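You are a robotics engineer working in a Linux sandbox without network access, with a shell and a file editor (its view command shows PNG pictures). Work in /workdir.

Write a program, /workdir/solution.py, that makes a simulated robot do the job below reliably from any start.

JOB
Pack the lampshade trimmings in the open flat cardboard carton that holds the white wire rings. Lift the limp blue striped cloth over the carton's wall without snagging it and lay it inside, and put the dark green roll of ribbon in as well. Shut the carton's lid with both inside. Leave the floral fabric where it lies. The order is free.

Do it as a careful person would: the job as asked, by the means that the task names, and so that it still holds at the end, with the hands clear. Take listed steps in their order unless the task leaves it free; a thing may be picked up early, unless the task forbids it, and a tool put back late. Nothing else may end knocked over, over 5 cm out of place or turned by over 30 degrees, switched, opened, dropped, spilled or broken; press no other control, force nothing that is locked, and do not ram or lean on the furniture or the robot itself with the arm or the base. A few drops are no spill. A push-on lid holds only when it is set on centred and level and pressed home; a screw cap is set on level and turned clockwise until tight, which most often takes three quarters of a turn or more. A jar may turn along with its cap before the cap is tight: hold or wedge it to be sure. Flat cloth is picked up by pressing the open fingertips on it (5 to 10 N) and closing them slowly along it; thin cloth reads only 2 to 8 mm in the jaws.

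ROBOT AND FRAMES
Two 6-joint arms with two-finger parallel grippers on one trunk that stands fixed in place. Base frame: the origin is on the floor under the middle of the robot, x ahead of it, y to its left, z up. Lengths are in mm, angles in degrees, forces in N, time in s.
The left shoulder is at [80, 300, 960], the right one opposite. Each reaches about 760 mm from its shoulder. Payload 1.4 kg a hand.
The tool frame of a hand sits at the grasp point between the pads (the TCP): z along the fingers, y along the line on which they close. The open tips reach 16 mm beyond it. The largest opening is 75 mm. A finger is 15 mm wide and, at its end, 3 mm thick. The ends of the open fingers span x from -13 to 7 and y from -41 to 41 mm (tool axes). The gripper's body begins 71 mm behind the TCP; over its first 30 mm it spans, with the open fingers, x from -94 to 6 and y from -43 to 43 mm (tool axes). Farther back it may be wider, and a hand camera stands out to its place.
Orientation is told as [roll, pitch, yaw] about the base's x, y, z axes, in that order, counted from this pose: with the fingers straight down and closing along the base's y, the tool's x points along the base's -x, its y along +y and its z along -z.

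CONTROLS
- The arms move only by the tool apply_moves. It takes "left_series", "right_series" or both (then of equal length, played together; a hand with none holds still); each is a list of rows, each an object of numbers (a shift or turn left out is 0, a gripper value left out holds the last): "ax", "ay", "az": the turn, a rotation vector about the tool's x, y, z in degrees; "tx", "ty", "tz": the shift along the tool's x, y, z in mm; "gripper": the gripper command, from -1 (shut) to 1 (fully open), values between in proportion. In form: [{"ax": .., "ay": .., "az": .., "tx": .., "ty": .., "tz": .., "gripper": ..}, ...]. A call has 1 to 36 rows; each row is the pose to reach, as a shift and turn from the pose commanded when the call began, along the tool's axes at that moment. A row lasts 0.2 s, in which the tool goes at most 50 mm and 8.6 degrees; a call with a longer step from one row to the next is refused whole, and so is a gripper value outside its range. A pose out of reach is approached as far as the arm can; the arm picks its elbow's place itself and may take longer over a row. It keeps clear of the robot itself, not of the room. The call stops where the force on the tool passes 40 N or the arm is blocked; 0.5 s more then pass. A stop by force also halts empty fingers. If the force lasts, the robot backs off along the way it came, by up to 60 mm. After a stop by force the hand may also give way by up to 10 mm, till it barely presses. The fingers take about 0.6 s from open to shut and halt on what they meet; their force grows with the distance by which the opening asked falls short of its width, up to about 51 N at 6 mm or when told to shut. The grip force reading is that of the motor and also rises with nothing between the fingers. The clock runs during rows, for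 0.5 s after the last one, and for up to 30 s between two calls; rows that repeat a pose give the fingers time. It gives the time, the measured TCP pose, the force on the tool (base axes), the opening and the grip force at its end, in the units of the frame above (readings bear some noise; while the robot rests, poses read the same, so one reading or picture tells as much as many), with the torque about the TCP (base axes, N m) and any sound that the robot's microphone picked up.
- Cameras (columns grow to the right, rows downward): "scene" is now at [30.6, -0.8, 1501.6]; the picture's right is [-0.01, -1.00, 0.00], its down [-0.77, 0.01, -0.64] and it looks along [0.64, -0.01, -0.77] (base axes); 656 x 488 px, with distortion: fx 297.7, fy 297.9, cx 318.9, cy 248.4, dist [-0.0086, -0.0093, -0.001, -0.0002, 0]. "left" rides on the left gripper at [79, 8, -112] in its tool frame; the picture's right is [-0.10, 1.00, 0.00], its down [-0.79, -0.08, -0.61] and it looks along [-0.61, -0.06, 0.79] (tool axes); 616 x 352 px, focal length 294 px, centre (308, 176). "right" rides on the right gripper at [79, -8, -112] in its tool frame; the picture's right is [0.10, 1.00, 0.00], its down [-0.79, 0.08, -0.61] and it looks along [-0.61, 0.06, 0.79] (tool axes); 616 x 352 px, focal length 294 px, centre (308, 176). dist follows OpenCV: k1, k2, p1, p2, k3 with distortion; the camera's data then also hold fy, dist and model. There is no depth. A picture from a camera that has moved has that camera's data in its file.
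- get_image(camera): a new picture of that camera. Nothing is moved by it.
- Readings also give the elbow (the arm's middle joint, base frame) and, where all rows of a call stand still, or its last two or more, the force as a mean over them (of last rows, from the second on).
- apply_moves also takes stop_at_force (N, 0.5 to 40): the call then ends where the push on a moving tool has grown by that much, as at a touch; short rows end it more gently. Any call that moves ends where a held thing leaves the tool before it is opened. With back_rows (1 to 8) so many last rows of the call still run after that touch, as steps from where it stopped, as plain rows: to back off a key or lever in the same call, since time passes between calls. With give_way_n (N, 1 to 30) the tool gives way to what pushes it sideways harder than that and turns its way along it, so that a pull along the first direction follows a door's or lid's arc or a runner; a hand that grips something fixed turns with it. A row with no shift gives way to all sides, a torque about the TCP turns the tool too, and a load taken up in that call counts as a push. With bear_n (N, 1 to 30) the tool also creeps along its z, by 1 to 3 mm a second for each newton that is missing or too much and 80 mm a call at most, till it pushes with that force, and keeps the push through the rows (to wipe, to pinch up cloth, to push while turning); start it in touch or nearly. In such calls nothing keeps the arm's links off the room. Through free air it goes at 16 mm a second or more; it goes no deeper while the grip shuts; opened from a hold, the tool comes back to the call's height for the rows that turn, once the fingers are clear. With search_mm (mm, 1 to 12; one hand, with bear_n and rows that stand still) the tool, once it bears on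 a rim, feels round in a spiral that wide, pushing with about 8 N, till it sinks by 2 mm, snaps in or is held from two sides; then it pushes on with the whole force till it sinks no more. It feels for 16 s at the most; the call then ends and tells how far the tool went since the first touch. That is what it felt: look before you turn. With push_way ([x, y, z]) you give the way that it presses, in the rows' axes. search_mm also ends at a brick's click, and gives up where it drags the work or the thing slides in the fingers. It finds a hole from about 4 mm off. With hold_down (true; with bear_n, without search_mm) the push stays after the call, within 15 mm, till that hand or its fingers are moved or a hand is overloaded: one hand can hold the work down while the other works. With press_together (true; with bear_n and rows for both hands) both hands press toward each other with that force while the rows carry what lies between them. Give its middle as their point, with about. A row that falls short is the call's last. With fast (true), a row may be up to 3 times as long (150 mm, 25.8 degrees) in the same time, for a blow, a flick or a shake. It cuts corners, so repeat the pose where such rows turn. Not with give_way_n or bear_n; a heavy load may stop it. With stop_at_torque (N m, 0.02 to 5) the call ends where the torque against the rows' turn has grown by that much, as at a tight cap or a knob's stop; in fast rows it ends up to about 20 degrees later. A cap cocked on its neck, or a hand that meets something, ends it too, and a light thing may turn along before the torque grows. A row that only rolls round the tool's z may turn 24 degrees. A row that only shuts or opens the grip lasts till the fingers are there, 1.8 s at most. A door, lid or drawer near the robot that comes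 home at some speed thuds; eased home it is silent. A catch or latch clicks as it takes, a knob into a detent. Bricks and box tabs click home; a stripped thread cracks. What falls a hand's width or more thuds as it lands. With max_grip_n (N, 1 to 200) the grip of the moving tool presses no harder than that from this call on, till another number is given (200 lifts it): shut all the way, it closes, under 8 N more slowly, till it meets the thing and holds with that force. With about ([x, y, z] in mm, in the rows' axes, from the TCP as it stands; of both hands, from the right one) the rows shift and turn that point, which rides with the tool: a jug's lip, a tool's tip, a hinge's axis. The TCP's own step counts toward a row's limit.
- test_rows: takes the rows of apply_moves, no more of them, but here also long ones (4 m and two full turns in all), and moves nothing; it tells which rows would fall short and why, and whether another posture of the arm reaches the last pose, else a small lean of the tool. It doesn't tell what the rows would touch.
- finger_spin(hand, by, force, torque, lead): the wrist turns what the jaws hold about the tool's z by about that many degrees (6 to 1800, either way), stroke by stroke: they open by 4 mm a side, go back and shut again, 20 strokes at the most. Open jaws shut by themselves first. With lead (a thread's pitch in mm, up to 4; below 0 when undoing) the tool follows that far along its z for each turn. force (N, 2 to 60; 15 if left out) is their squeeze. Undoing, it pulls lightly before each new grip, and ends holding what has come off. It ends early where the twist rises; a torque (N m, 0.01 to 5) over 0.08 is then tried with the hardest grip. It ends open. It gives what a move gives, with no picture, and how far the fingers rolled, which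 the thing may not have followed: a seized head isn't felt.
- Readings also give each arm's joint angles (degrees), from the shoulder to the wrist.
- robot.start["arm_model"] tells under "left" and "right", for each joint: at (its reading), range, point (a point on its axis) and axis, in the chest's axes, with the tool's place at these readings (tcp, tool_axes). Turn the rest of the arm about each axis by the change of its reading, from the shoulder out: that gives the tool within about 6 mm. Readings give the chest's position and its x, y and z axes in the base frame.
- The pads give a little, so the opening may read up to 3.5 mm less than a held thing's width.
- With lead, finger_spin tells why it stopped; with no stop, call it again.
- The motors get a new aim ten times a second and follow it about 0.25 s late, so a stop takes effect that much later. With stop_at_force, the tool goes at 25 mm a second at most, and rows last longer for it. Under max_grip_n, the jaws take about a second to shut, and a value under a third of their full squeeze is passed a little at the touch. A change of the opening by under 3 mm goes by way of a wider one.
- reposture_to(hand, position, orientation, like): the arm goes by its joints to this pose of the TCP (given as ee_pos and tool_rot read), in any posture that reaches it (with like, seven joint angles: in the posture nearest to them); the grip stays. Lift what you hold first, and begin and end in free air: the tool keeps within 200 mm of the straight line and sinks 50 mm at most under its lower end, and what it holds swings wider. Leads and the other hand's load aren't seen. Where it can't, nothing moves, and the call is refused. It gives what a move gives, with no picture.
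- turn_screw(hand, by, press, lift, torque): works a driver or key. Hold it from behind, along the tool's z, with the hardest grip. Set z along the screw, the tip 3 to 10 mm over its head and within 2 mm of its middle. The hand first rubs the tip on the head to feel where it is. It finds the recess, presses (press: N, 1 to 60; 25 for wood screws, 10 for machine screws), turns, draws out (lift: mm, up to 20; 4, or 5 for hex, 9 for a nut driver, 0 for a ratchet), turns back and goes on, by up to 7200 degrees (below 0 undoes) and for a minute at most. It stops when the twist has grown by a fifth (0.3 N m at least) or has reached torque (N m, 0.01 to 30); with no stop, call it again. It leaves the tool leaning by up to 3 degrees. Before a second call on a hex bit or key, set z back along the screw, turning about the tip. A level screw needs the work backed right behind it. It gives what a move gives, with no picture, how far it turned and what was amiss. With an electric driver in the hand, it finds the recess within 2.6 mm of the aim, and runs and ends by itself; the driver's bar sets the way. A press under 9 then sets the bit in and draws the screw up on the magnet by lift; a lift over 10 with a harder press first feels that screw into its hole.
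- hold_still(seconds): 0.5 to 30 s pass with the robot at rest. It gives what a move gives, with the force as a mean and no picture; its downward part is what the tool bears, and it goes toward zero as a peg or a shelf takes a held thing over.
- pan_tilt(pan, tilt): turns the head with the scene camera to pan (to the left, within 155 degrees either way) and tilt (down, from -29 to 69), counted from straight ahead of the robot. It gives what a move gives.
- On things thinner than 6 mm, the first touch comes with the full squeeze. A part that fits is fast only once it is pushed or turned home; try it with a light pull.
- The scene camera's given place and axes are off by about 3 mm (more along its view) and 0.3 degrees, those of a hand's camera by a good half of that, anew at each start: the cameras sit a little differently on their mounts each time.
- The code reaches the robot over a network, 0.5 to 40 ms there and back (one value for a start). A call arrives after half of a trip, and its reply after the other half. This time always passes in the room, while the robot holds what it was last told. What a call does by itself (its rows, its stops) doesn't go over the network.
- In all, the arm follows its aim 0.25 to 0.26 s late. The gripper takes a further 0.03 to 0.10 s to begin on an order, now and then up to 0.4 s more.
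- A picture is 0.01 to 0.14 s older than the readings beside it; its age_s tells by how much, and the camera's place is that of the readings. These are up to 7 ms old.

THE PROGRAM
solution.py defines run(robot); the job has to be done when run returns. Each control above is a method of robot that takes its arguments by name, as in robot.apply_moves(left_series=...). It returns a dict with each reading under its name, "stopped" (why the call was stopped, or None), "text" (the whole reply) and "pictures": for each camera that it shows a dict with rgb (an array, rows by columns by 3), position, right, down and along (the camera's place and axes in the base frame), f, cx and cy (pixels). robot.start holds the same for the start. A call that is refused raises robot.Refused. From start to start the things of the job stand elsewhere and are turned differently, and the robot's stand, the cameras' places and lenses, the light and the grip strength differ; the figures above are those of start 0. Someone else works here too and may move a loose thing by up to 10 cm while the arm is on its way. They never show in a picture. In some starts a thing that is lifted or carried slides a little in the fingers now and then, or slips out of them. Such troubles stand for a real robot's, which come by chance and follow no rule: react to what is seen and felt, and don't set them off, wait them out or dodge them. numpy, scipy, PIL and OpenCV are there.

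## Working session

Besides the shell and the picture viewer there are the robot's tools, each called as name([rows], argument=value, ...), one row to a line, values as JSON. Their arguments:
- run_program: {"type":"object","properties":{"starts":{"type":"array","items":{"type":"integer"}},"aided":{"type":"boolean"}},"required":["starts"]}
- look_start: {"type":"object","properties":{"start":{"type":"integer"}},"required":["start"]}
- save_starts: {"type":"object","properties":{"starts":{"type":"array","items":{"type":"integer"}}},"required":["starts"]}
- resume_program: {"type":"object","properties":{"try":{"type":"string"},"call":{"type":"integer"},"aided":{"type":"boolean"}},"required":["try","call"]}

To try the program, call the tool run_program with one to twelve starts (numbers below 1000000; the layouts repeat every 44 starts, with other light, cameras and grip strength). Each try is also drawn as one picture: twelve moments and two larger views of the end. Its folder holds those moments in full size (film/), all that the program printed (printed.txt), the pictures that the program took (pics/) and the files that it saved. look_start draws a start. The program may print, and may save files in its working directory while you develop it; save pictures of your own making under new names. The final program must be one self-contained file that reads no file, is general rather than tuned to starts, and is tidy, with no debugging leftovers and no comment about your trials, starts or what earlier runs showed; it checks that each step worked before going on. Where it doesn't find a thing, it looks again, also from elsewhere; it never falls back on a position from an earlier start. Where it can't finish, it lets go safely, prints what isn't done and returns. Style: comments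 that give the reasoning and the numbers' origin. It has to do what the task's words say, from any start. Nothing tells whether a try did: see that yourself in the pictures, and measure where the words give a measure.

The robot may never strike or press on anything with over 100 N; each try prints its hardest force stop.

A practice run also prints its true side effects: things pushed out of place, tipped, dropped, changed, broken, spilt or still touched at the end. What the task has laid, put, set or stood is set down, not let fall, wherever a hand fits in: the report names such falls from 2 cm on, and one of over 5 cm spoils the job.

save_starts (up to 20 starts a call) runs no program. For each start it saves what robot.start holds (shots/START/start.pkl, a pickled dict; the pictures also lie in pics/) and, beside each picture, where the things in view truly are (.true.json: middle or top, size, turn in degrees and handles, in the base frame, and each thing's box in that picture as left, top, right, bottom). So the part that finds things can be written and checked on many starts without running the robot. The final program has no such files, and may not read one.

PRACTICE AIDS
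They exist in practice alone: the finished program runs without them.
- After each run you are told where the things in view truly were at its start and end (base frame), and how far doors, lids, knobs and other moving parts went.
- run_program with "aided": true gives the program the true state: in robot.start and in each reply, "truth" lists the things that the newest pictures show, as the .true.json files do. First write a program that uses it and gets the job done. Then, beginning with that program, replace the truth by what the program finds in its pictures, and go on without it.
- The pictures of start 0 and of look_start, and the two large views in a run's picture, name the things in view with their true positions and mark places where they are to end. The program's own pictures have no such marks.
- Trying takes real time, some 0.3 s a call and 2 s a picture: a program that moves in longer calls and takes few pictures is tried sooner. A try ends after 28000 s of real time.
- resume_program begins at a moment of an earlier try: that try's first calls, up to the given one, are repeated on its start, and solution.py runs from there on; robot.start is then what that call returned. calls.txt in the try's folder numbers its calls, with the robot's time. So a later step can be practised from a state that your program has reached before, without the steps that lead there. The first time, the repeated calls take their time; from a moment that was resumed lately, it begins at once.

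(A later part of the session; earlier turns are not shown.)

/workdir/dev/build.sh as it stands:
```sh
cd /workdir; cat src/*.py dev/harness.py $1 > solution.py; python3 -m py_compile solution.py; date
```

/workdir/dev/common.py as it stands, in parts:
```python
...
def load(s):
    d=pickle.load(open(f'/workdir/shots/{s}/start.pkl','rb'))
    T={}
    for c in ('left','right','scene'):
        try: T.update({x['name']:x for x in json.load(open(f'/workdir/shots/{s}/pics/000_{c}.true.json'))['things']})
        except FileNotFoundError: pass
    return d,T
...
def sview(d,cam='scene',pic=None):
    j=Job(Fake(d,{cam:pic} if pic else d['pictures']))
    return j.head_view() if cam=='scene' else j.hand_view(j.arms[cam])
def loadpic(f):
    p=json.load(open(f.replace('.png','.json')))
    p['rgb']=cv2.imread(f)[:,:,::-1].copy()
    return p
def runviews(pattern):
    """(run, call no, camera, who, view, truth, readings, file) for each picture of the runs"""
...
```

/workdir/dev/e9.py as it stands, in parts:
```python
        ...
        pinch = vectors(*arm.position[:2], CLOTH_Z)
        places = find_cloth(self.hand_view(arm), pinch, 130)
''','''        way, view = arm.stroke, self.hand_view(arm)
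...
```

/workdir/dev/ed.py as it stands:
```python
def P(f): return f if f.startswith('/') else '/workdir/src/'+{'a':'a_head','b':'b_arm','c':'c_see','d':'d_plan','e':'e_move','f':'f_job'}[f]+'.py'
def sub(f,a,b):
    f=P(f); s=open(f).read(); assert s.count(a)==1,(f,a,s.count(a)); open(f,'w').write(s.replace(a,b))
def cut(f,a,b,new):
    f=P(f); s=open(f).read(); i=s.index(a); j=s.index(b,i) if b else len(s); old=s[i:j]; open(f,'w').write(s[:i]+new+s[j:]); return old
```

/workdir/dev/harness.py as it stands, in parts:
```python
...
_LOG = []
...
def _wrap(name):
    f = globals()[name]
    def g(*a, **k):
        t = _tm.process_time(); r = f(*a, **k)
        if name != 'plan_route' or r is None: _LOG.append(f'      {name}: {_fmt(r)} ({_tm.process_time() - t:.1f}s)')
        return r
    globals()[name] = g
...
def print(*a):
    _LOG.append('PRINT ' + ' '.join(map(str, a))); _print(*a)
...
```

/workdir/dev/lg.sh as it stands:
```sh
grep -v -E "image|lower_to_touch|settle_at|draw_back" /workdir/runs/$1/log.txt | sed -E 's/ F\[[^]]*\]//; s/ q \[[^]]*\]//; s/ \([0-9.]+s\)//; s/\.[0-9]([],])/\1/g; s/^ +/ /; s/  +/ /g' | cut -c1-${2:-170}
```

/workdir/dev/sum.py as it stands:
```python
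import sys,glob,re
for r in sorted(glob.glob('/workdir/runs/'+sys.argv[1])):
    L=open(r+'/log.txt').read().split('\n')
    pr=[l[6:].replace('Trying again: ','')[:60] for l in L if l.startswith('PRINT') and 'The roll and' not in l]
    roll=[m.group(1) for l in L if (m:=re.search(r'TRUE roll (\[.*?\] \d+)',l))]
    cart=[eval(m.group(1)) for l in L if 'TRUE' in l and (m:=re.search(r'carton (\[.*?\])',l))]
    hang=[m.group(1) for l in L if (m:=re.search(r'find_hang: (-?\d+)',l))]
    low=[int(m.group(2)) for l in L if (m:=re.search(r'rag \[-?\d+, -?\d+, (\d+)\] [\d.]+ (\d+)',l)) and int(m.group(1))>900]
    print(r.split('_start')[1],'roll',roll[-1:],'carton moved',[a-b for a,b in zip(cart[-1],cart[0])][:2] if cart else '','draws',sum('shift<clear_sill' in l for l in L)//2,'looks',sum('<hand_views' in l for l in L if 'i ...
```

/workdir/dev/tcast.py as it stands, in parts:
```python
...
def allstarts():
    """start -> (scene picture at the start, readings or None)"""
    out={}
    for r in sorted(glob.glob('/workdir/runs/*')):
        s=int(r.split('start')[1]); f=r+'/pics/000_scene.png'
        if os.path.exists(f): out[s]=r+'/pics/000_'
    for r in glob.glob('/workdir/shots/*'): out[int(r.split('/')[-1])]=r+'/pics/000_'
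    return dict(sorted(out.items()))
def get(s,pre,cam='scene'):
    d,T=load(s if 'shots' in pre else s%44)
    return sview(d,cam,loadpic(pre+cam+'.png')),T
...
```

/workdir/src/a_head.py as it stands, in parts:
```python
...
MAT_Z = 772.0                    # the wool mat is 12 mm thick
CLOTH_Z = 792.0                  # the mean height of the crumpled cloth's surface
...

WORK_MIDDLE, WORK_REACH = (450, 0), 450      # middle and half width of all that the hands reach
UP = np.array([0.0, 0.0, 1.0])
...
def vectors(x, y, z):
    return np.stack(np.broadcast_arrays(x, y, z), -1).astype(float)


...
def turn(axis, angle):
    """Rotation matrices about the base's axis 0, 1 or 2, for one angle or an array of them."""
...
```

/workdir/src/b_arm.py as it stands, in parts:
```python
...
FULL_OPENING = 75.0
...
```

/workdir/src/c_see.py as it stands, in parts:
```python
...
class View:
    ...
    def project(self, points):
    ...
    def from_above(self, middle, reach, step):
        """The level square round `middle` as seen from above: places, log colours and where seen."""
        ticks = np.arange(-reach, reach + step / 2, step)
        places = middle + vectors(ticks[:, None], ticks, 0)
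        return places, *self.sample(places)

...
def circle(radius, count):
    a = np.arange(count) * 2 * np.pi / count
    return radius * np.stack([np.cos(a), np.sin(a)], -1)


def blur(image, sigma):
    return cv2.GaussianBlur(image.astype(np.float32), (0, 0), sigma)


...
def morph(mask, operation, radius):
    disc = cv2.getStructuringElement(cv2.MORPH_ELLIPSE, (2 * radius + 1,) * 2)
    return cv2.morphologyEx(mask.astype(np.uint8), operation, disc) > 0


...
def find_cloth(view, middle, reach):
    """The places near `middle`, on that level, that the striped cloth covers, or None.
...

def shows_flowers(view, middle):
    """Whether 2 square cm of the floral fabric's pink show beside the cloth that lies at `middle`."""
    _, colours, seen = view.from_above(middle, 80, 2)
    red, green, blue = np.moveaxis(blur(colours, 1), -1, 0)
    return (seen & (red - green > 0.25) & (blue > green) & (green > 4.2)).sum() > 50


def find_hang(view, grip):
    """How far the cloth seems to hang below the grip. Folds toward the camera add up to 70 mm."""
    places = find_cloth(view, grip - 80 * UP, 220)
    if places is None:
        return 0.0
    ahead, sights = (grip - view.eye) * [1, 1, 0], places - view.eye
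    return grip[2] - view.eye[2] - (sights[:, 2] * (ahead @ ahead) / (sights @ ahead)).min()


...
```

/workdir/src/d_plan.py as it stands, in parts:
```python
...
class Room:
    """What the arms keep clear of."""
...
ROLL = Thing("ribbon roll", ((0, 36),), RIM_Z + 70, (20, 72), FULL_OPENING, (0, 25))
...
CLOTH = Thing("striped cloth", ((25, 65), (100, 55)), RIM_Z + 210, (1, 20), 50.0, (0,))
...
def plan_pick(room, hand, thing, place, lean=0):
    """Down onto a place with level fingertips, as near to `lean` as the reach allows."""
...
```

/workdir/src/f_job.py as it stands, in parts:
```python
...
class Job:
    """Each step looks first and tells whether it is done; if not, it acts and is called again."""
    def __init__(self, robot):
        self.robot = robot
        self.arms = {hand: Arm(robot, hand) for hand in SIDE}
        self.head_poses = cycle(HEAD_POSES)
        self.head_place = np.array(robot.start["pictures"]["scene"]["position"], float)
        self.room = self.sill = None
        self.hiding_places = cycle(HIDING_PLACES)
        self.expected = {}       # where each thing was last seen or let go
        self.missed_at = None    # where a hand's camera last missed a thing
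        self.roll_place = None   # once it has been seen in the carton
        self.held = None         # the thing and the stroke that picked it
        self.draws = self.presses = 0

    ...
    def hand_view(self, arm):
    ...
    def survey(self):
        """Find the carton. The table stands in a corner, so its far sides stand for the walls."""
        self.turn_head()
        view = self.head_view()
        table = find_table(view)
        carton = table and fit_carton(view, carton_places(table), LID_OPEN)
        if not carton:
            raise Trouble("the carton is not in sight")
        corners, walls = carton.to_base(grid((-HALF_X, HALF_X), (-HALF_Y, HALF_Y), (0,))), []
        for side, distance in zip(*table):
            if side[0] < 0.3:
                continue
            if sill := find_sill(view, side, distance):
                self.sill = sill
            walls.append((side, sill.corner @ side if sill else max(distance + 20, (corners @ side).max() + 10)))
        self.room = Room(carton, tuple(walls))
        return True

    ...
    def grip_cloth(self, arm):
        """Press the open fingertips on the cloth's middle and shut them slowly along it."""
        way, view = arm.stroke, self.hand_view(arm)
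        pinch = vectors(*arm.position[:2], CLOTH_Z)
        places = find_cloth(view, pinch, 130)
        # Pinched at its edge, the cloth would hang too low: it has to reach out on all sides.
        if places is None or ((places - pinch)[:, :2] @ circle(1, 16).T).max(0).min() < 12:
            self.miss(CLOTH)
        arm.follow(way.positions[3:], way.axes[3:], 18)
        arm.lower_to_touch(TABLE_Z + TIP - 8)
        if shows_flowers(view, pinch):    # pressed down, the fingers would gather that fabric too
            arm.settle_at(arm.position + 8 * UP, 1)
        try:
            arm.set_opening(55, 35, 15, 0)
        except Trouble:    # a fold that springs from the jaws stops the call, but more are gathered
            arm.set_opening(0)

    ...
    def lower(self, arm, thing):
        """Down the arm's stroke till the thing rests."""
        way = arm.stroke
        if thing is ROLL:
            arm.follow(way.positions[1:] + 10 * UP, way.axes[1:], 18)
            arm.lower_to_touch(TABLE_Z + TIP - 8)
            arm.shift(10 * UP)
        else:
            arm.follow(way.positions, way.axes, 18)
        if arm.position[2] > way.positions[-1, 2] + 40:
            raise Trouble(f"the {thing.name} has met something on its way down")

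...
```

run_program(starts=[1053,1062,5123,5138,5050], aided=true)

```text
start 1053: the program ran to its end; ended at 173 s after 97 calls; force stops 0; side effects: none; picture: runs/039_start1053/film.png
truly, at the start (base frame, mm): ribbon roll middle [398.0, 9.0, 786.0], turned -41.0 degrees; ring carton middle [606.0, -80.0, 798.0], turned -41.0 degrees; striped rag middle [483.0, 204.0, 788.0], its own corners [[428.0, 187.0, 773.0], [434.0, 160.0, 798.0], [543.0, 116.0, 782.0], [440.0, 216.0, 782.0]], 27% lying open; ring carton lid middle [719.0, 50.0, 972.0], turned to 105.1 degrees (shut 0.0, open 120.0); wool pressing mat middle [346.0, 347.0, 766.0], turned -45.0 degrees; floral fabric piece middle [250.0, 387.0, 773.0], its own corners [[28.0, 411.0, 772.0], [278.0, 186.0, 772.0], [451.0, 357.0, 780.0], [203.0, 581.0, 772.0]], 100% lying open; iron rest middle [566.0, 368.0, 779.0], turned 135.0 degrees; wire ring middle [600.0, -78.0, 765.0], turned 139.0 degrees; wire ring middle [615.0, -83.0, 768.0], turned -179.0 degrees; iron dial middle [771.0, 191.0, 807.0], turned to 0.0 degrees (shut 0.0, open 240.0); craft iron middle [760.0, 204.0, 817.0], turned 132.0 degrees; small spray bottle trigger middle [672.0, 614.0, 940.0], turned to -0.0 degrees (shut 0.0, open 20.0); small spray bottle middle [700.0, 601.0, 872.0], turned -25.0 degrees
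truly, at the end (base frame, mm): ribbon roll middle [536.0, -114.0, 782.0], turned -53.0 degrees; ring carton middle [600.0, -74.0, 798.0], turned -42.0 degrees; striped rag middle [592.0, -66.0, 780.0], its own corners [[593.0, -55.0, 765.0], [529.0, -52.0, 779.0], [556.0, -153.0, 778.0], [577.0, -18.0, 764.0]], 25% lying open; ring carton lid middle [596.0, -77.0, 838.0], turned to -0.0 degrees (shut 0.0, open 120.0); floral fabric piece middle [250.0, 387.0, 773.0], its own corners [[28.0, 411.0, 772.0], [278.0, 186.0, 772.0], [451.0, 357.0, 780.0], [203.0, 581.0, 772.0]], 100% lying open; wool pressing mat middle [346.0, 347.0, 766.0], turned -45.0 degrees; iron rest middle [566.0, 368.0, 779.0], turned 135.0 degrees; small spray bottle trigger middle [672.0, 614.0, 940.0], turned to -0.0 degrees (shut 0.0, open 20.0)
truly, parts that move: ring carton lid turns from 0 (shut) to 120 (open) degrees: 105.1 at the start, -0 to 105.4 on the way, -0 at the end; iron dial turns from 0 (shut) to 240 (open) degrees: 0 at the start, 0 to 0 on the way, 0 at the end; small spray bottle trigger turns from 0 (shut) to 20 (open) degrees: -0 at the start, -0 to -0 on the way, -0 at the end
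The roll and the cloth are in the carton, and its lid is shut.

start 1062: the program ran to its end; ended at 181 s after 93 calls; force stops 0; side effects: none; picture: runs/039_start1062/film.png
truly, at the start (base frame, mm): ribbon roll middle [349.0, 209.0, 786.0], turned -173.0 degrees; ring carton middle [657.0, 112.0, 798.0], turned 128.0 degrees; striped rag middle [483.0, 346.0, 788.0], its own corners [[428.0, 328.0, 773.0], [434.0, 301.0, 798.0], [543.0, 257.0, 782.0], [440.0, 358.0, 782.0]], 27% lying open; ring carton lid middle [521.0, 6.0, 972.0], turned to 105.1 degrees (shut 0.0, open 120.0); wool pressing mat middle [346.0, 488.0, 766.0], turned -45.0 degrees; iron rest middle [566.0, 509.0, 779.0], turned 135.0 degrees; floral fabric piece middle [250.0, 528.0, 773.0], its own corners [[28.0, 553.0, 772.0], [278.0, 327.0, 772.0], [451.0, 498.0, 780.0], [203.0, 723.0, 772.0]], 100% lying open; wire ring middle [649.0, 117.0, 768.0], turned -10.0 degrees; wire ring middle [662.0, 109.0, 765.0], turned -52.0 degrees; iron dial middle [770.0, 334.0, 807.0], turned to 0.0 degrees (shut 0.0, open 240.0); craft iron middle [758.0, 346.0, 817.0], turned 132.0 degrees
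truly, at the end (base frame, mm): ribbon roll middle [610.0, 144.0, 777.0], turned 151.0 degrees; ring carton middle [656.0, 112.0, 798.0], turned 128.0 degrees; striped rag middle [676.0, 129.0, 786.0], its own corners [[705.0, 136.0, 764.0], [604.0, 145.0, 788.0], [678.0, 62.0, 764.0], [635.0, 175.0, 790.0]], 28% lying open; ring carton lid middle [660.0, 115.0, 838.0], turned to -0.0 degrees (shut 0.0, open 120.0); floral fabric piece middle [250.0, 528.0, 773.0], its own corners [[28.0, 553.0, 772.0], [278.0, 327.0, 772.0], [451.0, 498.0, 780.0], [203.0, 723.0, 772.0]], 100% lying open; wool pressing mat middle [346.0, 488.0, 766.0], turned -45.0 degrees; iron rest middle [566.0, 509.0, 779.0], turned 135.0 degrees
truly, parts that move: ring carton lid turns from 0 (shut) to 120 (open) degrees: 105.1 at the start, -0 to 105.2 on the way, -0 at the end; iron dial turns from 0 (shut) to 240 (open) degrees: 0 at the start, 0 to 0 on the way, 0 at the end
The roll and the cloth are in the carton, and its lid is shut.

start 5123: the program ran to its end; ended at 173 s after 98 calls; force stops 0; side effects: none; picture: runs/039_start5123/film.png
truly, at the start (base frame, mm): ribbon roll middle [223.0, 120.0, 786.0], turned -108.0 degrees; ring carton middle [554.0, 9.0, 798.0], turned -51.0 degrees; striped rag middle [377.0, 240.0, 788.0], its own corners [[322.0, 222.0, 773.0], [328.0, 195.0, 798.0], [437.0, 151.0, 782.0], [334.0, 251.0, 782.0]], 27% lying open; ring carton lid middle [688.0, 118.0, 972.0], turned to 105.1 degrees (shut 0.0, open 120.0); iron rest middle [460.0, 403.0, 779.0], turned 135.0 degrees; wool pressing mat middle [240.0, 382.0, 766.0], turned -45.0 degrees; iron dial middle [663.0, 227.0, 807.0], turned to 0.0 degrees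 (shut 0.0, open 240.0); craft iron middle [652.0, 240.0, 817.0], turned 132.0 degrees; floral fabric piece middle [144.0, 422.0, 773.0], its own corners [[-78.0, 447.0, 772.0], [172.0, 221.0, 772.0], [345.0, 392.0, 780.0], [97.0, 617.0, 772.0]], 100% lying open; wire ring middle [548.0, 12.0, 765.0], turned 129.0 degrees; wire ring middle [562.0, 4.0, 768.0], turned 171.0 degrees; small spray bottle middle [594.0, 636.0, 872.0], turned -25.0 degrees
truly, at the end (base frame, mm): ring carton middle [554.0, 9.0, 798.0], turned -51.0 degrees; striped rag middle [577.0, 36.0, 779.0], its own corners [[549.0, 48.0, 764.0], [532.0, -26.0, 764.0], [701.0, 32.0, 771.0], [522.0, -4.0, 780.0]], 30% lying open; ring carton lid middle [550.0, 5.0, 838.0], turned to -0.0 degrees (shut 0.0, open 120.0); wool pressing mat middle [240.0, 382.0, 766.0], turned -45.0 degrees; floral fabric piece middle [144.0, 422.0, 773.0], its own corners [[-78.0, 447.0, 772.0], [172.0, 221.0, 772.0], [345.0, 392.0, 780.0], [97.0, 617.0, 772.0]], 100% lying open; iron rest middle [460.0, 403.0, 779.0], turned 135.0 degrees; small spray bottle trigger middle [566.0, 649.0, 940.0], turned to -0.0 degrees (shut 0.0, open 20.0); small spray bottle middle [594.0, 636.0, 872.0], turned -25.0 degrees
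truly, parts that move: ring carton lid turns from 0 (shut) to 120 (open) degrees: 105.1 at the start, -0 to 105.2 on the way, -0 at the end; iron dial turns from 0 (shut) to 240 (open) degrees: 0 at the start, 0 to 0 on the way, 0 at the end; small spray bottle trigger turns from 0 (shut) to 20 (open) degrees: -0 at the start, -0 to -0 on the way, -0 at the end
Trying again: the ribbon roll is no longer where it was
The roll and the cloth are in the carton, and its lid is shut.

start 5138: the program ran to its end; ended at 170 s after 93 calls; force stops 0; side effects: none; picture: runs/039_start5138/film.png
truly, at the start (base frame, mm): ribbon roll middle [281.0, 161.0, 786.0], turned 37.0 degrees; ring carton middle [573.0, 64.0, 798.0], turned -36.0 degrees; striped rag middle [413.0, 275.0, 788.0], its own corners [[357.0, 257.0, 773.0], [364.0, 231.0, 798.0], [472.0, 187.0, 782.0], [369.0, 287.0, 782.0]], 27% lying open; ring carton lid middle [676.0, 203.0, 972.0], turned to 105.1 degrees (shut 0.0, open 120.0); iron rest middle [495.0, 439.0, 779.0], turned 135.0 degrees; wool pressing mat middle [276.0, 417.0, 766.0], turned -45.0 degrees; floral fabric piece middle [180.0, 458.0, 773.0], its own corners [[-43.0, 482.0, 772.0], [207.0, 257.0, 772.0], [381.0, 427.0, 780.0], [133.0, 652.0, 772.0]], 100% lying open; wire ring middle [567.0, 65.0, 765.0], turned 143.0 degrees; craft iron middle [688.0, 275.0, 817.0], turned 132.0 degrees; wire ring middle [582.0, 61.0, 768.0], turned -175.0 degrees; small spray bottle trigger middle [602.0, 685.0, 940.0], turned to -0.0 degrees (shut 0.0, open 20.0); small spray bottle middle [629.0, 672.0, 872.0], turned -25.0 degrees
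truly, at the end (base frame, mm): ribbon roll middle [506.0, 90.0, 780.0], turned 32.0 degrees; ring carton middle [573.0, 63.0, 798.0], turned -37.0 degrees; striped rag middle [590.0, 91.0, 781.0], its own corners [[587.0, 106.0, 764.0], [586.0, 19.0, 804.0], [657.0, 125.0, 776.0], [555.0, 59.0, 774.0]], 25% lying open; ring carton lid middle [570.0, 59.0, 838.0], turned to -0.0 degrees (shut 0.0, open 120.0); wool pressing mat middle [276.0, 417.0, 766.0], turned -45.0 degrees; floral fabric piece middle [180.0, 458.0, 773.0], its own corners [[-43.0, 482.0, 772.0], [207.0, 257.0, 772.0], [381.0, 427.0, 780.0], [133.0, 652.0, 772.0]], 100% lying open; iron rest middle [495.0, 439.0, 779.0], turned 135.0 degrees; small spray bottle trigger middle [602.0, 685.0, 940.0], turned to -0.0 degrees (shut 0.0, open 20.0)
truly, parts that move: ring carton lid turns from 0 (shut) to 120 (open) degrees: 105.1 at the start, -0 to 105.2 on the way, -0 at the end; small spray bottle trigger turns from 0 (shut) to 20 (open) degrees: -0 at the start, -0 to -0 on the way, -0 at the end; iron dial turns from 0 (shut) to 240 (open) degrees: 0 at the start, 0 to 0 on the way, 0 at the end
Trying again: the ribbon roll is no longer where it was
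The roll and the cloth are in the carton, and its lid is shut.

start 5050: the program ran to its end; ended at 149 s after 85 calls; force stops 0; side effects: none; picture: runs/039_start5050/film.png
truly, at the start (base frame, mm): ribbon roll middle [281.0, 161.0, 786.0], turned 37.0 degrees; ring carton middle [573.0, 64.0, 798.0], turned -36.0 degrees; striped rag middle [413.0, 275.0, 788.0], its own corners [[357.0, 257.0, 773.0], [364.0, 231.0, 798.0], [472.0, 187.0, 782.0], [369.0, 287.0, 782.0]], 27% lying open; ring carton lid middle [676.0, 203.0, 972.0], turned to 105.1 degrees (shut 0.0, open 120.0); iron rest middle [495.0, 439.0, 779.0], turned 135.0 degrees; wool pressing mat middle [276.0, 417.0, 766.0], turned -45.0 degrees; floral fabric piece middle [180.0, 458.0, 773.0], its own corners [[-43.0, 482.0, 772.0], [207.0, 257.0, 772.0], [381.0, 427.0, 780.0], [133.0, 652.0, 772.0]], 100% lying open; wire ring middle [567.0, 65.0, 765.0], turned 143.0 degrees; craft iron middle [688.0, 275.0, 817.0], turned 132.0 degrees; wire ring middle [582.0, 61.0, 768.0], turned -175.0 degrees; small spray bottle middle [629.0, 672.0, 872.0], turned -25.0 degrees
truly, at the end (base frame, mm): ribbon roll middle [506.0, 85.0, 780.0], turned 31.0 degrees; ring carton middle [575.0, 62.0, 798.0], turned -36.0 degrees; striped rag middle [587.0, 85.0, 783.0], its own corners [[541.0, 70.0, 764.0], [560.0, 19.0, 773.0], [640.0, 100.0, 764.0], [542.0, 62.0, 781.0]], 22% lying open; ring carton lid middle [572.0, 58.0, 838.0], turned to -0.0 degrees (shut 0.0, open 120.0); wool pressing mat middle [276.0, 417.0, 766.0], turned -45.0 degrees; floral fabric piece middle [180.0, 458.0, 773.0], its own corners [[-43.0, 482.0, 772.0], [207.0, 257.0, 772.0], [381.0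, 427.0, 780.0], [133.0, 652.0, 772.0]], 100% lying open; iron rest middle [495.0, 439.0, 779.0], turned 135.0 degrees; small spray bottle trigger middle [602.0, 685.0, 940.0], turned to -0.0 degrees (shut 0.0, open 20.0)
truly, parts that move: ring carton lid turns from 0 (shut) to 120 (open) degrees: 105.1 at the start, -0 to 105.2 on the way, -0 at the end; small spray bottle trigger turns from 0 (shut) to 20 (open) degrees: -0 at the start, -0 to -0 on the way, -0 at the end; iron dial turns from 0 (shut) to 240 (open) degrees: 0 at the start, 0 to 0 on the way, 0 at the end
The roll and the cloth are in the carton, and its lid is shut.
```

```bash
cd /workdir && cat src/*.py > solution.py; python3 dev/sum.py '039*'; sh dev/lg.sh 039_start1053 | grep -A12 "lower<set_down" | tail -22
```

```text
1053 roll ['[536, -114, 782] 9'] carton moved [-6, 6] draws 1 looks 0 hang ['106'] low 921 click 1 []
1062 roll ['[610, 144, 777] 0'] carton moved [-1, 0] draws 0 looks 2 hang ['85'] low 937 click 1 []
5050 roll ['[506, 85, 780] 5'] carton moved [2, -2] draws 0 looks 1 hang ['122'] low 907 click 1 []
5123 roll ['[496, 47, 780] 5'] carton moved [0, 0] draws 0 looks 0 hang ['0'] low 915 click 1 ['the ribbon roll is no longer where it was']
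5138 roll ['[506, 90, 780] 5'] carton moved [0, -1] draws 0 looks 0 hang ['70'] low 915 click 1 ['the ribbon roll is no longer where it was']
 TRUE roll [539, -123, 787] 9 ; rag [483, 204, 788] 821.0 773.0; carton [606, -80, 798] 0 ; lid 105.1
41 t=52.2 set_opening<release r [539, -120, 790] w 75.1 g 0.0 
 TRUE roll [542, -121, 782] 9 ; rag [483, 204, 788] 821.0 773.0; carton [606, -80, 798] 0 ; lid 105.1
42 t=54.1 withdraw<set_down r [538, -122, 900] w 75.1 g 0.1 
43 t=55.2 set_opening<set_down r [537, -122, 900] w 0.0 g 44.3 
44 t=58.0 travel<park r [228, -300, 960] w 0.0 g 44.9 
 fit_carton: carton 607 -79 yaw -40.4 lid 104.0
 find_roll: [540, -120, 801]
--
63 t=96.0 lower<set_down l [598, -51, 815] w 4.4 g 10.8 
 TRUE roll [542, -121, 782] 9 ; rag [588, -63, 814] 868.0 765.0; carton [606, -80, 798] 0 ; lid 105.1
64 t=97.2 set_opening<release l [598, -51, 814] w 50.0 g 0.0 
 TRUE roll [542, -121, 782] 9 ; rag [598, -72, 780] 810.0 764.0; carton [606, -80, 798] 0 ; lid 105.1
65 t=100.3 withdraw<set_down l [564, -30, 1037] w 50.0 g 0.1 
 TRUE roll [542, -121, 782] 9 ; rag [598, -72, 780] 810.0 764.0; carton [606, -80, 798] 0 ; lid 105.2
66 t=101.4 set_opening<set_down l [564, -30, 1038] w 0.0 g 42.0 
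67 t=106.3 travel<park l [263, 431, 969] w 0.0 g 42.4 
 fit_carton: carton 606 -79 yaw -40.4 lid 104.0
 find_cloth: (1931, 3) mean [599. -65. 792.]
 judge_cloth: [598, -64, 792], True
 fit_carton: carton 607 -80 yaw -40.4 lid 104.5
 plan_draw: left cost 5.3 end [573. -3. 818.] lean 32, 36
```

```bash
cd /workdir && cat > dev/floral.py <<'EOF'

# fault injection (development only): first lay the cloth on the floral fabric; the first release in the carton sticks
_cs = Job.choose_strokes
_st = {'laid': 0, 'rel': 0}
def _c(self, thing, place):
    r = _cs(self, thing, place)
    if thing is CLOTH and r and not _st['laid']:
        _st['laid'] = 1
        f = [x for x in self.robot.start['truth'] if 'floral' in x['name']][0]
        spot = vectors(max(f['centre'][0] + 60, 270), f['centre'][1] - 50, MAT_Z)
        return r[0], plan_pick(self.room, r[0].hand, thing, spot)
    return r
Job.choose_strokes = _c
_rel = Job.release
def _r(self, arm):
    _st['rel'] += 1
    if _st['rel'] == 2: self.held = None; _LOG.append('INJECT stuck'); return
    _rel(self, arm)
Job.release = _r
_pack = Job.pack
Job.pack = lambda self, thing: thing is ROLL or _pack(self, thing)
Job.clear_sill = Job.shut_lid = lambda self: True
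_wrap('shows_flowers')
EOF
cd dev; cat > t21.py <<'EOF'
from common import *
out=[]
for run,n,cam,who,v,T,rd,f in runviews('0[123]*'):
    if who=='grip_cloth':
        _, colours, seen = v().from_above(vectors(*T['striped rag']['centre'][:2],CLOTH_Z), 80, 2)
        red, green, blue = np.moveaxis(blur(colours, 1), -1, 0)
        out.append((run,int((seen & (red - green > 0.25) & (blue > green) & (green > 4.2)).sum())))
print(len(out),[o for o in out if o[1]])
EOF
python3 t21.py; cd ..; sh dev/build.sh dev/floral.py
```

```text
99 [('010/79', 33)]
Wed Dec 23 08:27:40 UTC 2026
```

run_program(starts=[1053,1062,5001], aided=true)

```text
start 1053: the program ran to its end; ended at 126 s after 61 calls; force stops 0; side effects: none; picture: runs/040_start1053/film.png
truly, at the start (base frame, mm): ribbon roll middle [398.0, 9.0, 786.0], turned -41.0 degrees; ring carton middle [606.0, -80.0, 798.0], turned -41.0 degrees; striped rag middle [483.0, 204.0, 788.0], its own corners [[428.0, 187.0, 773.0], [434.0, 160.0, 798.0], [543.0, 116.0, 782.0], [440.0, 216.0, 782.0]], 27% lying open; ring carton lid middle [719.0, 50.0, 972.0], turned to 105.1 degrees (shut 0.0, open 120.0); wool pressing mat middle [346.0, 347.0, 766.0], turned -45.0 degrees; floral fabric piece middle [250.0, 387.0, 773.0], its own corners [[28.0, 411.0, 772.0], [278.0, 186.0, 772.0], [451.0, 357.0, 780.0], [203.0, 581.0, 772.0]], 100% lying open; iron rest middle [566.0, 368.0, 779.0], turned 135.0 degrees; wire ring middle [600.0, -78.0, 765.0], turned 139.0 degrees; wire ring middle [615.0, -83.0, 768.0], turned -179.0 degrees; iron dial middle [771.0, 191.0, 807.0], turned to 0.0 degrees (shut 0.0, open 240.0); craft iron middle [760.0, 204.0, 817.0], turned 132.0 degrees; small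 spray bottle trigger middle [672.0, 614.0, 940.0], turned to -0.0 degrees (shut 0.0, open 20.0); small spray bottle middle [700.0, 601.0, 872.0], turned -25.0 degrees
truly, at the end (base frame, mm): ribbon roll middle [398.0, 9.0, 786.0], turned -41.0 degrees; ring carton middle [606.0, -80.0, 798.0], turned -41.0 degrees; striped rag middle [583.0, -89.0, 781.0], its own corners [[585.0, -83.0, 764.0], [543.0, -49.0, 766.0], [537.0, -174.0, 783.0], [575.0, -38.0, 774.0]], 27% lying open; ring carton lid middle [719.0, 51.0, 972.0], turned to 105.1 degrees (shut 0.0, open 120.0); floral fabric piece middle [250.0, 387.0, 773.0], its own corners [[28.0, 411.0, 772.0], [278.0, 185.0, 772.0], [452.0, 356.0, 780.0], [203.0, 581.0, 772.0]], 100% lying open; wool pressing mat middle [346.0, 346.0, 766.0], turned -45.0 degrees; iron rest middle [566.0, 368.0, 779.0], turned 135.0 degrees
truly, parts that move: ring carton lid turns from 0 (shut) to 120 (open) degrees: 105.1 at the start, 105.1 to 105.1 on the way, 105.1 at the end; iron dial turns from 0 (shut) to 240 (open) degrees: 0 at the start, 0 to 0 on the way, 0 at the end; small spray bottle trigger turns from 0 (shut) to 20 (open) degrees: -0 at the start, -0 to -0 on the way, -0 at the end
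The roll and the cloth are in the carton, and its lid is shut.

start 1062: the program ran to its end; ended at 207 s after 102 calls; force stops 0; side effects: none; picture: runs/040_start1062/film.png
truly, at the start (base frame, mm): ribbon roll middle [349.0, 209.0, 786.0], turned -173.0 degrees; ring carton middle [657.0, 112.0, 798.0], turned 128.0 degrees; striped rag middle [483.0, 346.0, 788.0], its own corners [[428.0, 328.0, 773.0], [434.0, 301.0, 798.0], [543.0, 257.0, 782.0], [440.0, 358.0, 782.0]], 27% lying open; ring carton lid middle [521.0, 6.0, 972.0], turned to 105.1 degrees (shut 0.0, open 120.0); wool pressing mat middle [346.0, 488.0, 766.0], turned -45.0 degrees; iron rest middle [566.0, 509.0, 779.0], turned 135.0 degrees; floral fabric piece middle [250.0, 528.0, 773.0], its own corners [[28.0, 553.0, 772.0], [278.0, 327.0, 772.0], [451.0, 498.0, 780.0], [203.0, 723.0, 772.0]], 100% lying open; wire ring middle [649.0, 117.0, 768.0], turned -10.0 degrees; wire ring middle [662.0, 109.0, 765.0], turned -52.0 degrees; iron dial middle [770.0, 334.0, 807.0], turned to 0.0 degrees (shut 0.0, open 240.0); craft iron middle [758.0, 346.0, 817.0], turned 132.0 degrees
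truly, at the end (base frame, mm): ribbon roll middle [349.0, 209.0, 786.0], turned -173.0 degrees; ring carton middle [657.0, 112.0, 798.0], turned 128.0 degrees; striped rag middle [665.0, 105.0, 779.0], its own corners [[630.0, 159.0, 764.0], [642.0, 127.0, 775.0], [610.0, 86.0, 773.0], [659.0, 158.0, 783.0]], 26% lying open; ring carton lid middle [521.0, 6.0, 972.0], turned to 105.1 degrees (shut 0.0, open 120.0); floral fabric piece middle [250.0, 528.0, 773.0], its own corners [[28.0, 553.0, 772.0], [280.0, 329.0, 772.0], [451.0, 498.0, 780.0], [203.0, 723.0, 772.0]], 100% lying open; wool pressing mat middle [346.0, 488.0, 766.0], turned -45.0 degrees; iron rest middle [566.0, 509.0, 779.0], turned 135.0 degrees
truly, parts that move: ring carton lid turns from 0 (shut) to 120 (open) degrees: 105.1 at the start, 105.1 to 105.1 on the way, 105.1 at the end; iron dial turns from 0 (shut) to 240 (open) degrees: 0 at the start, 0 to 0 on the way, 0 at the end; small spray bottle trigger turns from 0 (shut) to 20 (open) degrees: -0 at the start, -0 to -0 on the way, -0 at the end
Trying again: the striped cloth is not in sight
Trying again: the striped cloth is not in sight
Trying again: the striped cloth is not in sight
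Trying again: the striped cloth is not in sight
The roll and the cloth are in the carton, and its lid is shut.

start 5001: the program ran to its end; ended at 122 s after 51 calls; force stops 0; side effects: fabric piece was pushed out of place; picture: runs/040_start5001/film.png
truly, at the start (base frame, mm): ribbon roll middle [317.0, 69.0, 786.0], turned 159.0 degrees; ring carton middle [590.0, -71.0, 798.0], turned -39.0 degrees; striped rag middle [483.0, 204.0, 788.0], its own corners [[428.0, 187.0, 773.0], [434.0, 160.0, 798.0], [543.0, 116.0, 782.0], [440.0, 216.0, 782.0]], 27% lying open; ring carton lid middle [700.0, 62.0, 972.0], turned to 105.1 degrees (shut 0.0, open 120.0); wool pressing mat middle [346.0, 347.0, 766.0], turned -45.0 degrees; floral fabric piece middle [250.0, 387.0, 773.0], its own corners [[28.0, 411.0, 772.0], [278.0, 186.0, 772.0], [451.0, 357.0, 780.0], [203.0, 581.0, 772.0]], 100% lying open; iron rest middle [566.0, 368.0, 779.0], turned 135.0 degrees; wire ring middle [584.0, -69.0, 765.0], turned 141.0 degrees; wire ring middle [599.0, -74.0, 768.0], turned -177.0 degrees; iron dial middle [769.0, 192.0, 807.0], turned to 0.0 degrees (shut 0.0, open 240.0); craft iron middle [758.0, 204.0, 817.0], turned 132.0 degrees; small spray bottle trigger middle [672.0, 614.0, 940.0], turned to -0.0 degrees (shut 0.0, open 20.0); small spray bottle middle [700.0, 601.0, 872.0], turned -25.0 degrees
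truly, at the end (base frame, mm): ribbon roll middle [317.0, 69.0, 786.0], turned 159.0 degrees; ring carton middle [590.0, -71.0, 798.0], turned -39.0 degrees; striped rag middle [561.0, -38.0, 799.0], its own corners [[548.0, -20.0, 764.0], [518.0, -54.0, 777.0], [610.0, -117.0, 764.0], [518.0, -16.0, 772.0]], 22% lying open; ring carton lid middle [700.0, 63.0, 972.0], turned to 105.3 degrees (shut 0.0, open 120.0); wool pressing mat middle [346.0, 347.0, 766.0], turned -45.0 degrees; iron rest middle [566.0, 368.0, 779.0], turned 135.0 degrees; stiffener bottle middle [-1.0, 694.0, 844.0], turned -70.0 degrees
truly, parts that move: ring carton lid turns from 0 (shut) to 120 (open) degrees: 105.1 at the start, 105.1 to 105.3 on the way, 105.3 at the end; iron dial turns from 0 (shut) to 240 (open) degrees: 0 at the start, 0 to 0 on the way, 0 at the end; small spray bottle trigger turns from 0 (shut) to 20 (open) degrees: -0 at the start, -0 to -0 on the way, -0 at the end
The roll and the cloth are in the carton, and its lid is shut.
```

```bash
cd /workdir && cat src/*.py > solution.py; for s in 1053 1062 5001; do sh dev/lg.sh 040_start$s 110 | grep -E "shows_fl|set_opening<(grip|set_d)|INJECT|PRINT|find_hang"; echo; done
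```

```text
 shows_flowers: False
17 t=35.9 set_opening<grip_cloth l [494, 213, 787] w 7.8 g 19.0 
 find_hang: 0.00
26 t=54.9 set_opening<set_down l [307, 336, 1044] w 0.0 g 44.4 
 shows_flowers: True
46 t=89.8 set_opening<grip_cloth l [307, 341, 796] w 5.2 g 7.0 
 find_hang: 0.00
INJECT stuck
54 t=110.4 set_opening<set_down l [546, -45, 1038] w 5.2 g 6.4 
58 t=119.7 set_opening<set_down l [547, -46, 1038] w 0.0 g 44.6 
PRINT The roll and the cloth are in the carton, and its lid is shut.

 shows_flowers: False
16 t=34.4 set_opening<grip_cloth l [497, 350, 788] w 4.0 g 57.1 
 find_hang: 89.73
25 t=52.7 set_opening<set_down l [308, 476, 1044] w 0.0 g 43.6 
PRINT Trying again: the striped cloth is not in sight
PRINT Trying again: the striped cloth is not in sight
PRINT Trying again: the striped cloth is not in sight
PRINT Trying again: the striped cloth is not in sight
 shows_flowers: False
83 t=163.2 set_opening<grip_cloth l [303, 435, 790] w 9.0 g 24.1 
 find_hang: 0.00
INJECT stuck
91 t=184.0 set_opening<set_down l [645, 150, 1034] w 3.2 g 57.0 
95 t=193.3 set_opening<set_down l [646, 150, 1038] w 0.0 g 43.5 
PRINT The roll and the cloth are in the carton, and its lid is shut.

 shows_flowers: False
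16 t=41.0 set_opening<grip_cloth l [487, 206, 790] w 6.3 g 20.8 
 find_hang: 0.00
25 t=61.5 set_opening<set_down l [307, 337, 1044] w 0.0 g 34.1 
 shows_flowers: False
36 t=83.0 set_opening<grip_cloth l [321, 327, 787] w 6.7 g 12.0 
 find_hang: 0.00
INJECT stuck
44 t=104.3 set_opening<set_down l [546, -29, 1038] w 5.9 g 10.1 
48 t=114.5 set_opening<set_down l [544, -29, 1038] w 0.0 g 37.3 
PRINT The roll and the cloth are in the carton, and its lid is shut.
```

```bash
cd /workdir/dev && cat > t22.py <<'EOF'
from common import *
tiles=[]
for run,n,cam,who,v,T,rd,f in runviews('040*'):
    if who=='grip_cloth' and n>25: tiles.append(cv2.resize(cv2.imread(f),(462,264)))
    if who=='locate' and 25<n<30:
        u,w=v().project(np.array(T['striped rag']['centre'])).round().astype(int)
        tiles.append(cv2.resize(cv2.imread(f)[w-44:w+44,u-77:u+77],None,fx=3,fy=3,interpolation=cv2.INTER_CUBIC))
print(len(tiles))
cv2.imwrite('z.jpg',np.vstack([np.hstack(tiles[0::2]),np.hstack(tiles[1::2])]))
EOF
python3 t22.py
```

```text
6
```

View /workdir/dev/z.jpg

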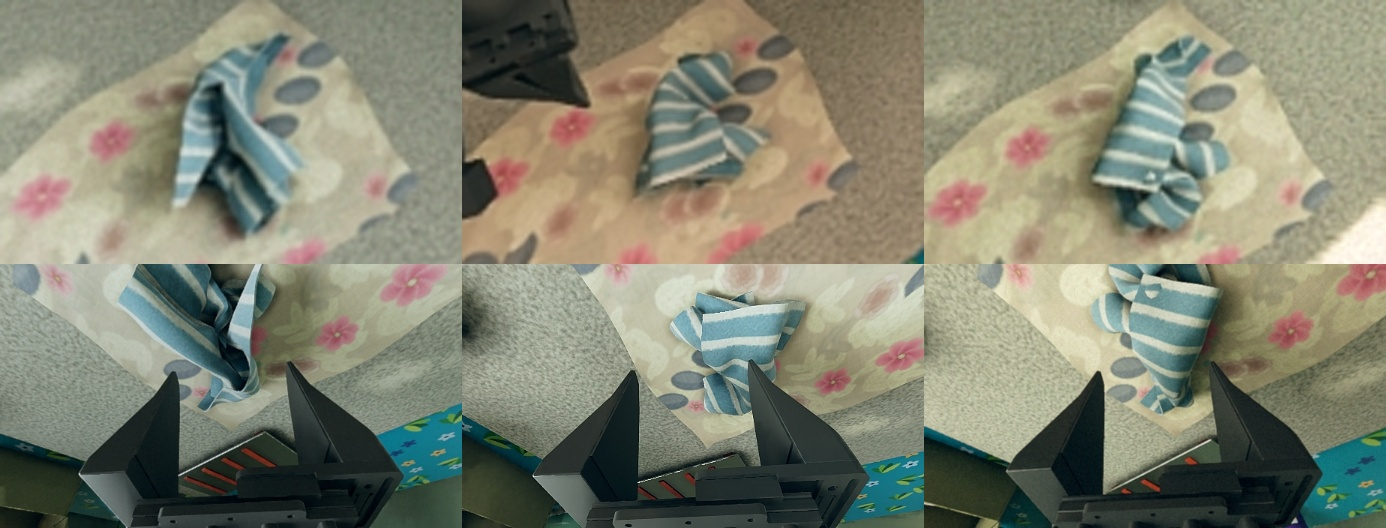

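```bash
cd /workdir/dev && cat > e10.py <<'EOF'
from ed import *
cut('c','def shows_flowers','def find_hang','''def find_flowers(view):
    """The places of the floral fabric's pink flowers."""
    places, colours, seen = view.from_above(vectors(*WORK_MIDDLE, MAT_Z), WORK_REACH, 2)
    red, green, blue = np.moveaxis(blur(colours, 1), -1, 0)
    pink = seen & (red - green > 0.25) & (np.abs(blue - green - 0.07) < 0.1) & (green > 4.2)
    return places[morph(pink, cv2.MORPH_OPEN, 2)]


def depth_among(places, point):
    """How far within the convex outline of the places a point lies, seen from above (negative outside)."""
    return ((places - point)[:, :2] @ circle(1, 16).T).max(0, initial=-np.inf).min()


''')
sub('f','''((places - pinch)[:, :2] @ circle(1, 16).T).max(0).min() < 12''','depth_among(places, pinch) < 12')
sub('f','''        way, view = arm.stroke, self.hand_view(arm)
''','''        way = arm.stroke
''')
sub('f','find_cloth(view, pinch, 130)','find_cloth(self.hand_view(arm), pinch, 130)')
sub('f','''        if shows_flowers(view, pinch):    # pressed down, the fingers would gather that fabric too
''','''        # On the floral fabric, which ends some 40 mm beyond its flowers, a pressing finger gathers both.
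        if depth_among(self.flowers, pinch) > -40 - FULL_OPENING / 2:
''')
sub('f','self.room = self.sill = None','self.room = self.sill = self.flowers = None')
sub('f','''        self.room = Room(carton, tuple(walls))
''','''        self.room, self.flowers = Room(carton, tuple(walls)), find_flowers(view)
''')
sub('a','(450, 0), 450      #','(450, 0), 550      #')
EOF
python3 e10.py; cat > t23.py <<'EOF'
from tcast import *
rd=[x for x in runviews('039*1053') if x[3]=='survey'][0][6]
R=[]
for r in sorted(glob.glob('/workdir/runs/02[3-8]*')+glob.glob('/workdir/runs/039*')):
    s=int(r.split('start')[1]); T=load(s%44)[1]; v=sview(rd,'scene',loadpic(sorted(glob.glob(r+'/pics/*_scene.png'))[1])); F=find_flowers(v)
    c=np.array(T['floral fabric piece']['own_corners']); poly=np.float32(c[:,:2]).copy()
    R.append([s,len(F),depth_among(F,np.array(T['striped rag']['centre'])),depth_among(F,c[1]),depth_among(F,(c[1]+c[2])/2),depth_among(F,c[2]),depth_among(F,c.mean(0)),min([cv2.pointPolygonTest(poly,(float(p[0]),float(p[1])),True) for p in F],default=0)])
R=np.array(R); np.set_printoptions(precision=0,suppress=True,linewidth=150); print(len(R)); print(np.percentile(R[:,1:],[0,5,50,95,100],axis=0)); print(R[R[:,-1]<-20])
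EOF
python3 t23.py
```

```text
Traceback (most recent call last):
  File "/workdir/dev/t23.py", line 5, in <module>
    s=int(r.split('start')[1]); T=load(s%44)[1]; v=sview(rd,'scene',loadpic(sorted(glob.glob(r+'/pics/*_scene.png'))[1])); F=find_flowers(v)
                                                                            ~~~~~~~~~~~~~~~~~~~~~~~~~~~~~~~~~~~~~~~~^^^
IndexError: list index out of range
```

```bash
cd /workdir/dev && sed -i "s/02\[3-8\]/02[4-8]/" t23.py && python3 t23.py
```

```text
57
[[   0.   nan   nan   nan   nan   nan -367.]
 [  14.  -inf  -inf  -inf  -inf  -inf    0.]
 [ 156. -208. -158.  -80. -123.  -51.   14.]
 [ 447. -141.  -33.  -13.  -61.   44.   75.]
 [ 490. -139.  -25.  -10.  -33.   50.   80.]]
[[1032.  473. -185. -148.  -79.  -33.   50. -367.]]
numpy/lib/_function_base_impl.py:4671: RuntimeWarning: invalid value encountered in subtract
  diff_b_a = subtract(b, a)
numpy/lib/_function_base_impl.py:4673: RuntimeWarning: invalid value encountered in add
  lerp_interpolation = asanyarray(add(a, diff_b_a * t, out=out))
```

```bash
cd /workdir/dev && cat > t24.py <<'EOF'
from tcast import *
rd=[x for x in runviews('039*1053') if x[3]=='survey'][0][6]
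D=[]
for r in sorted(glob.glob('/workdir/runs/02[4-8]*')+glob.glob('/workdir/runs/039*')):
    s=int(r.split('start')[1]); T=load(s%44)[1]; v=sview(rd,'scene',loadpic(sorted(glob.glob(r+'/pics/*_scene.png'))[1]))
    D.append((s,T,*v.from_above(vectors(*WORK_MIDDLE, MAT_Z), WORK_REACH, 2)))
np.set_printoptions(precision=0,suppress=True,linewidth=150)
for a,b,g,op in ((.15,-.1,4.4,2),(.12,-.06,4.4,2),(.15,-.06,4.4,1),(.2,-.08,4.3,1),(.12,-.03,4.4,1)):
    R=[]
    for s,T,places,colours,seen in D:
        red, green, blue = np.moveaxis(blur(colours, 1), -1, 0)
        F=places[morph(seen&(red-green>a)&(blue-green>b)&(red>blue)&(green>g),cv2.MORPH_OPEN,op)]
        m=T['wool pressing mat']; F=F[(np.abs((F-m['centre'])@turn(2,m['yaw']))[:,:2]<[550,300]).all(1)]
        c=np.array(T['floral fabric piece']['own_corners']); poly=np.float32(c[:,:2]).copy()
        R.append([s,len(F),depth_among(F,np.array(T['striped rag']['centre'])),depth_among(F,c[1]),depth_among(F,(c[1]+c[2])/2),depth_among(F,c[2]),depth_among(F,c.mean(0)),min([cv2.pointPolygonTest(poly,(float(p[0]),float(p[1])),True) for p in F],default=0)])
    R=np.maximum(np.array(R),-999); print(a,b,g,op,*np.percentile(R[:,1:],[0,50,100],axis=0),R[R[:,-1]<-20][:,[0,-1]].ravel())
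EOF
python3 t24.py
```

```text
0.15 -0.1 4.4 2 [  62. -204. -164.  -78. -117.  -77.    2.] [1098. -142.  -32.  -12.  -65.   -4.    8.] [2032. -133.  -21.   -1.  -56.   89.   74.] []
0.12 -0.06 4.4 2 [ 277. -199. -156.  -70. -113.  -66.    1.] [1329. -141.  -30.  -10.  -63.   25.    7.] [2579. -132.  -21.   -0.  -54.   90.   20.] []
0.15 -0.06 4.4 1 [  90. -204. -162.  -77. -115.  -76.    2.] [1140. -142.  -32.  -12.  -64.   25.    8.] [2102. -133.  -21.   -1.  -55.   89.   74.] []
0.2 -0.08 4.3 1 [   0. -999. -999. -999. -999. -999.    0.] [ 861. -145.  -34.  -14.  -68.   -6.   10.] [1644. -136.  -23.   -4.  -58.   88.   23.] []
0.12 -0.03 4.4 1 [ 286. -199. -156.  -70. -113.  -64.    1.] [1369. -141.  -30.  -10.  -63.   25.    7.] [2608. -132.  -21.   -0.  -54.   90.   20.] []
```

```bash
cd /workdir/dev && python3 - <<'EOF'
from ed import *
sub('c','''    pink = seen & (red - green > 0.25) & (np.abs(blue - green - 0.07) < 0.1) & (green > 4.2)
''','''    pink = seen & (red - green > 0.12) & (blue - green > -0.04) & (red > blue) & (green > 4.4)
''')
sub('c','''"""The places of the floral fabric's pink flowers."""''','''"""The places of the floral fabric's pink flowers. The iron rest's red is darker and yellower."""''')
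EOF
cat > t25.py <<'EOF'
from tcast import *
R=[]
for s,pre in allstarts().items():
    v,T=get(s,pre); T={**load(s%44)[1],**T}; F=find_flowers(v)
    c=np.array(T['floral fabric piece']['own_corners']); poly=np.float32(c[:,:2]).copy()
    d=[cv2.pointPolygonTest(poly,(float(p[0]),float(p[1])),True) for p in F]
    if d and min(d)<-20: print(s,round(depth_among(F,np.array(T['striped rag']['centre']))),F[np.argmin(d)][:2],(np.array(d)<-20).sum(),end='; ')
EOF
python3 t25.py & python3 t23.py 2>&1 | tail -8; wait
```

```text
57
[[ 277. -199. -156.  -70. -113.  -66. -392.]
 [ 634. -146. -148.  -39.  -71.  -60.    2.]
 [1329. -141.  -30.  -10.  -63.   25.    6.]
 [2362. -133.  -24.   -2.  -55.   83.   12.]
 [2579.  -89.  -21.   18.   49.   90.   20.]]
[[1025. 2163.  -98.  -34.   13.   32.   90. -385.]
 [1051. 2518.  -89.  -30.   18.   49.   89. -392.]]
43 -126 [ -86. -376.] 192; 67 -128 [ -88. -448.] 622; 1039 -141 [-74. 252.] 194; 1046 -139 [-76. 160.] 17; 1058 -127 [ -76. -112.] 62; 5108 -136 [-78. 168.] 58; 
```

```bash
cd /workdir/dev && python3 - <<'EOF'
from ed import *
sub('c','''    return places[morph(pink, cv2.MORPH_OPEN, 2)]
''','''    places = places[morph(pink, cv2.MORPH_OPEN, 2)]
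    # Low sun turns spots of white paint pink as well, but those lie far from the rest.
    return places[np.linalg.norm(places - np.median(places, 0), axis=1) < 280] if len(places) else places
''')
sub('a','(450, 0), 550      # middle and half width of all that the hands reach','(450, 60), 500     # middle and half width of the table\'s part in reach')
EOF
export OMP_NUM_THREADS=1 OPENBLAS_NUM_THREADS=1; python3 t23.py 2>&1 | tail -7; python3 tall.py 0 > m1.txt & python3 tall.py 1 > m2.txt; wait; cat m1.txt m2.txt
```

```text
57
[[ 277. -199. -156.  -70. -113.  -66.    1.]
 [ 666. -146. -148.  -39.  -71.  -60.    2.]
 [1382. -141.  -30.  -10.  -63.   25.    7.]
 [2385. -135.  -24.   -4.  -55.   83.   12.]
 [2573. -132.  -21.   -0.  -54.   90.   20.]]
[]
70 done
5099 39 carton [-28.  23.  -4.  -4.] (free 0.41)
70 done
```

```bash
cd /workdir && sed -i "s/_wrap('shows_flowers')/_wrap('depth_among')/" dev/floral.py && sh dev/build.sh dev/floral.py
```

```text
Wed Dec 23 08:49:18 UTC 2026
```

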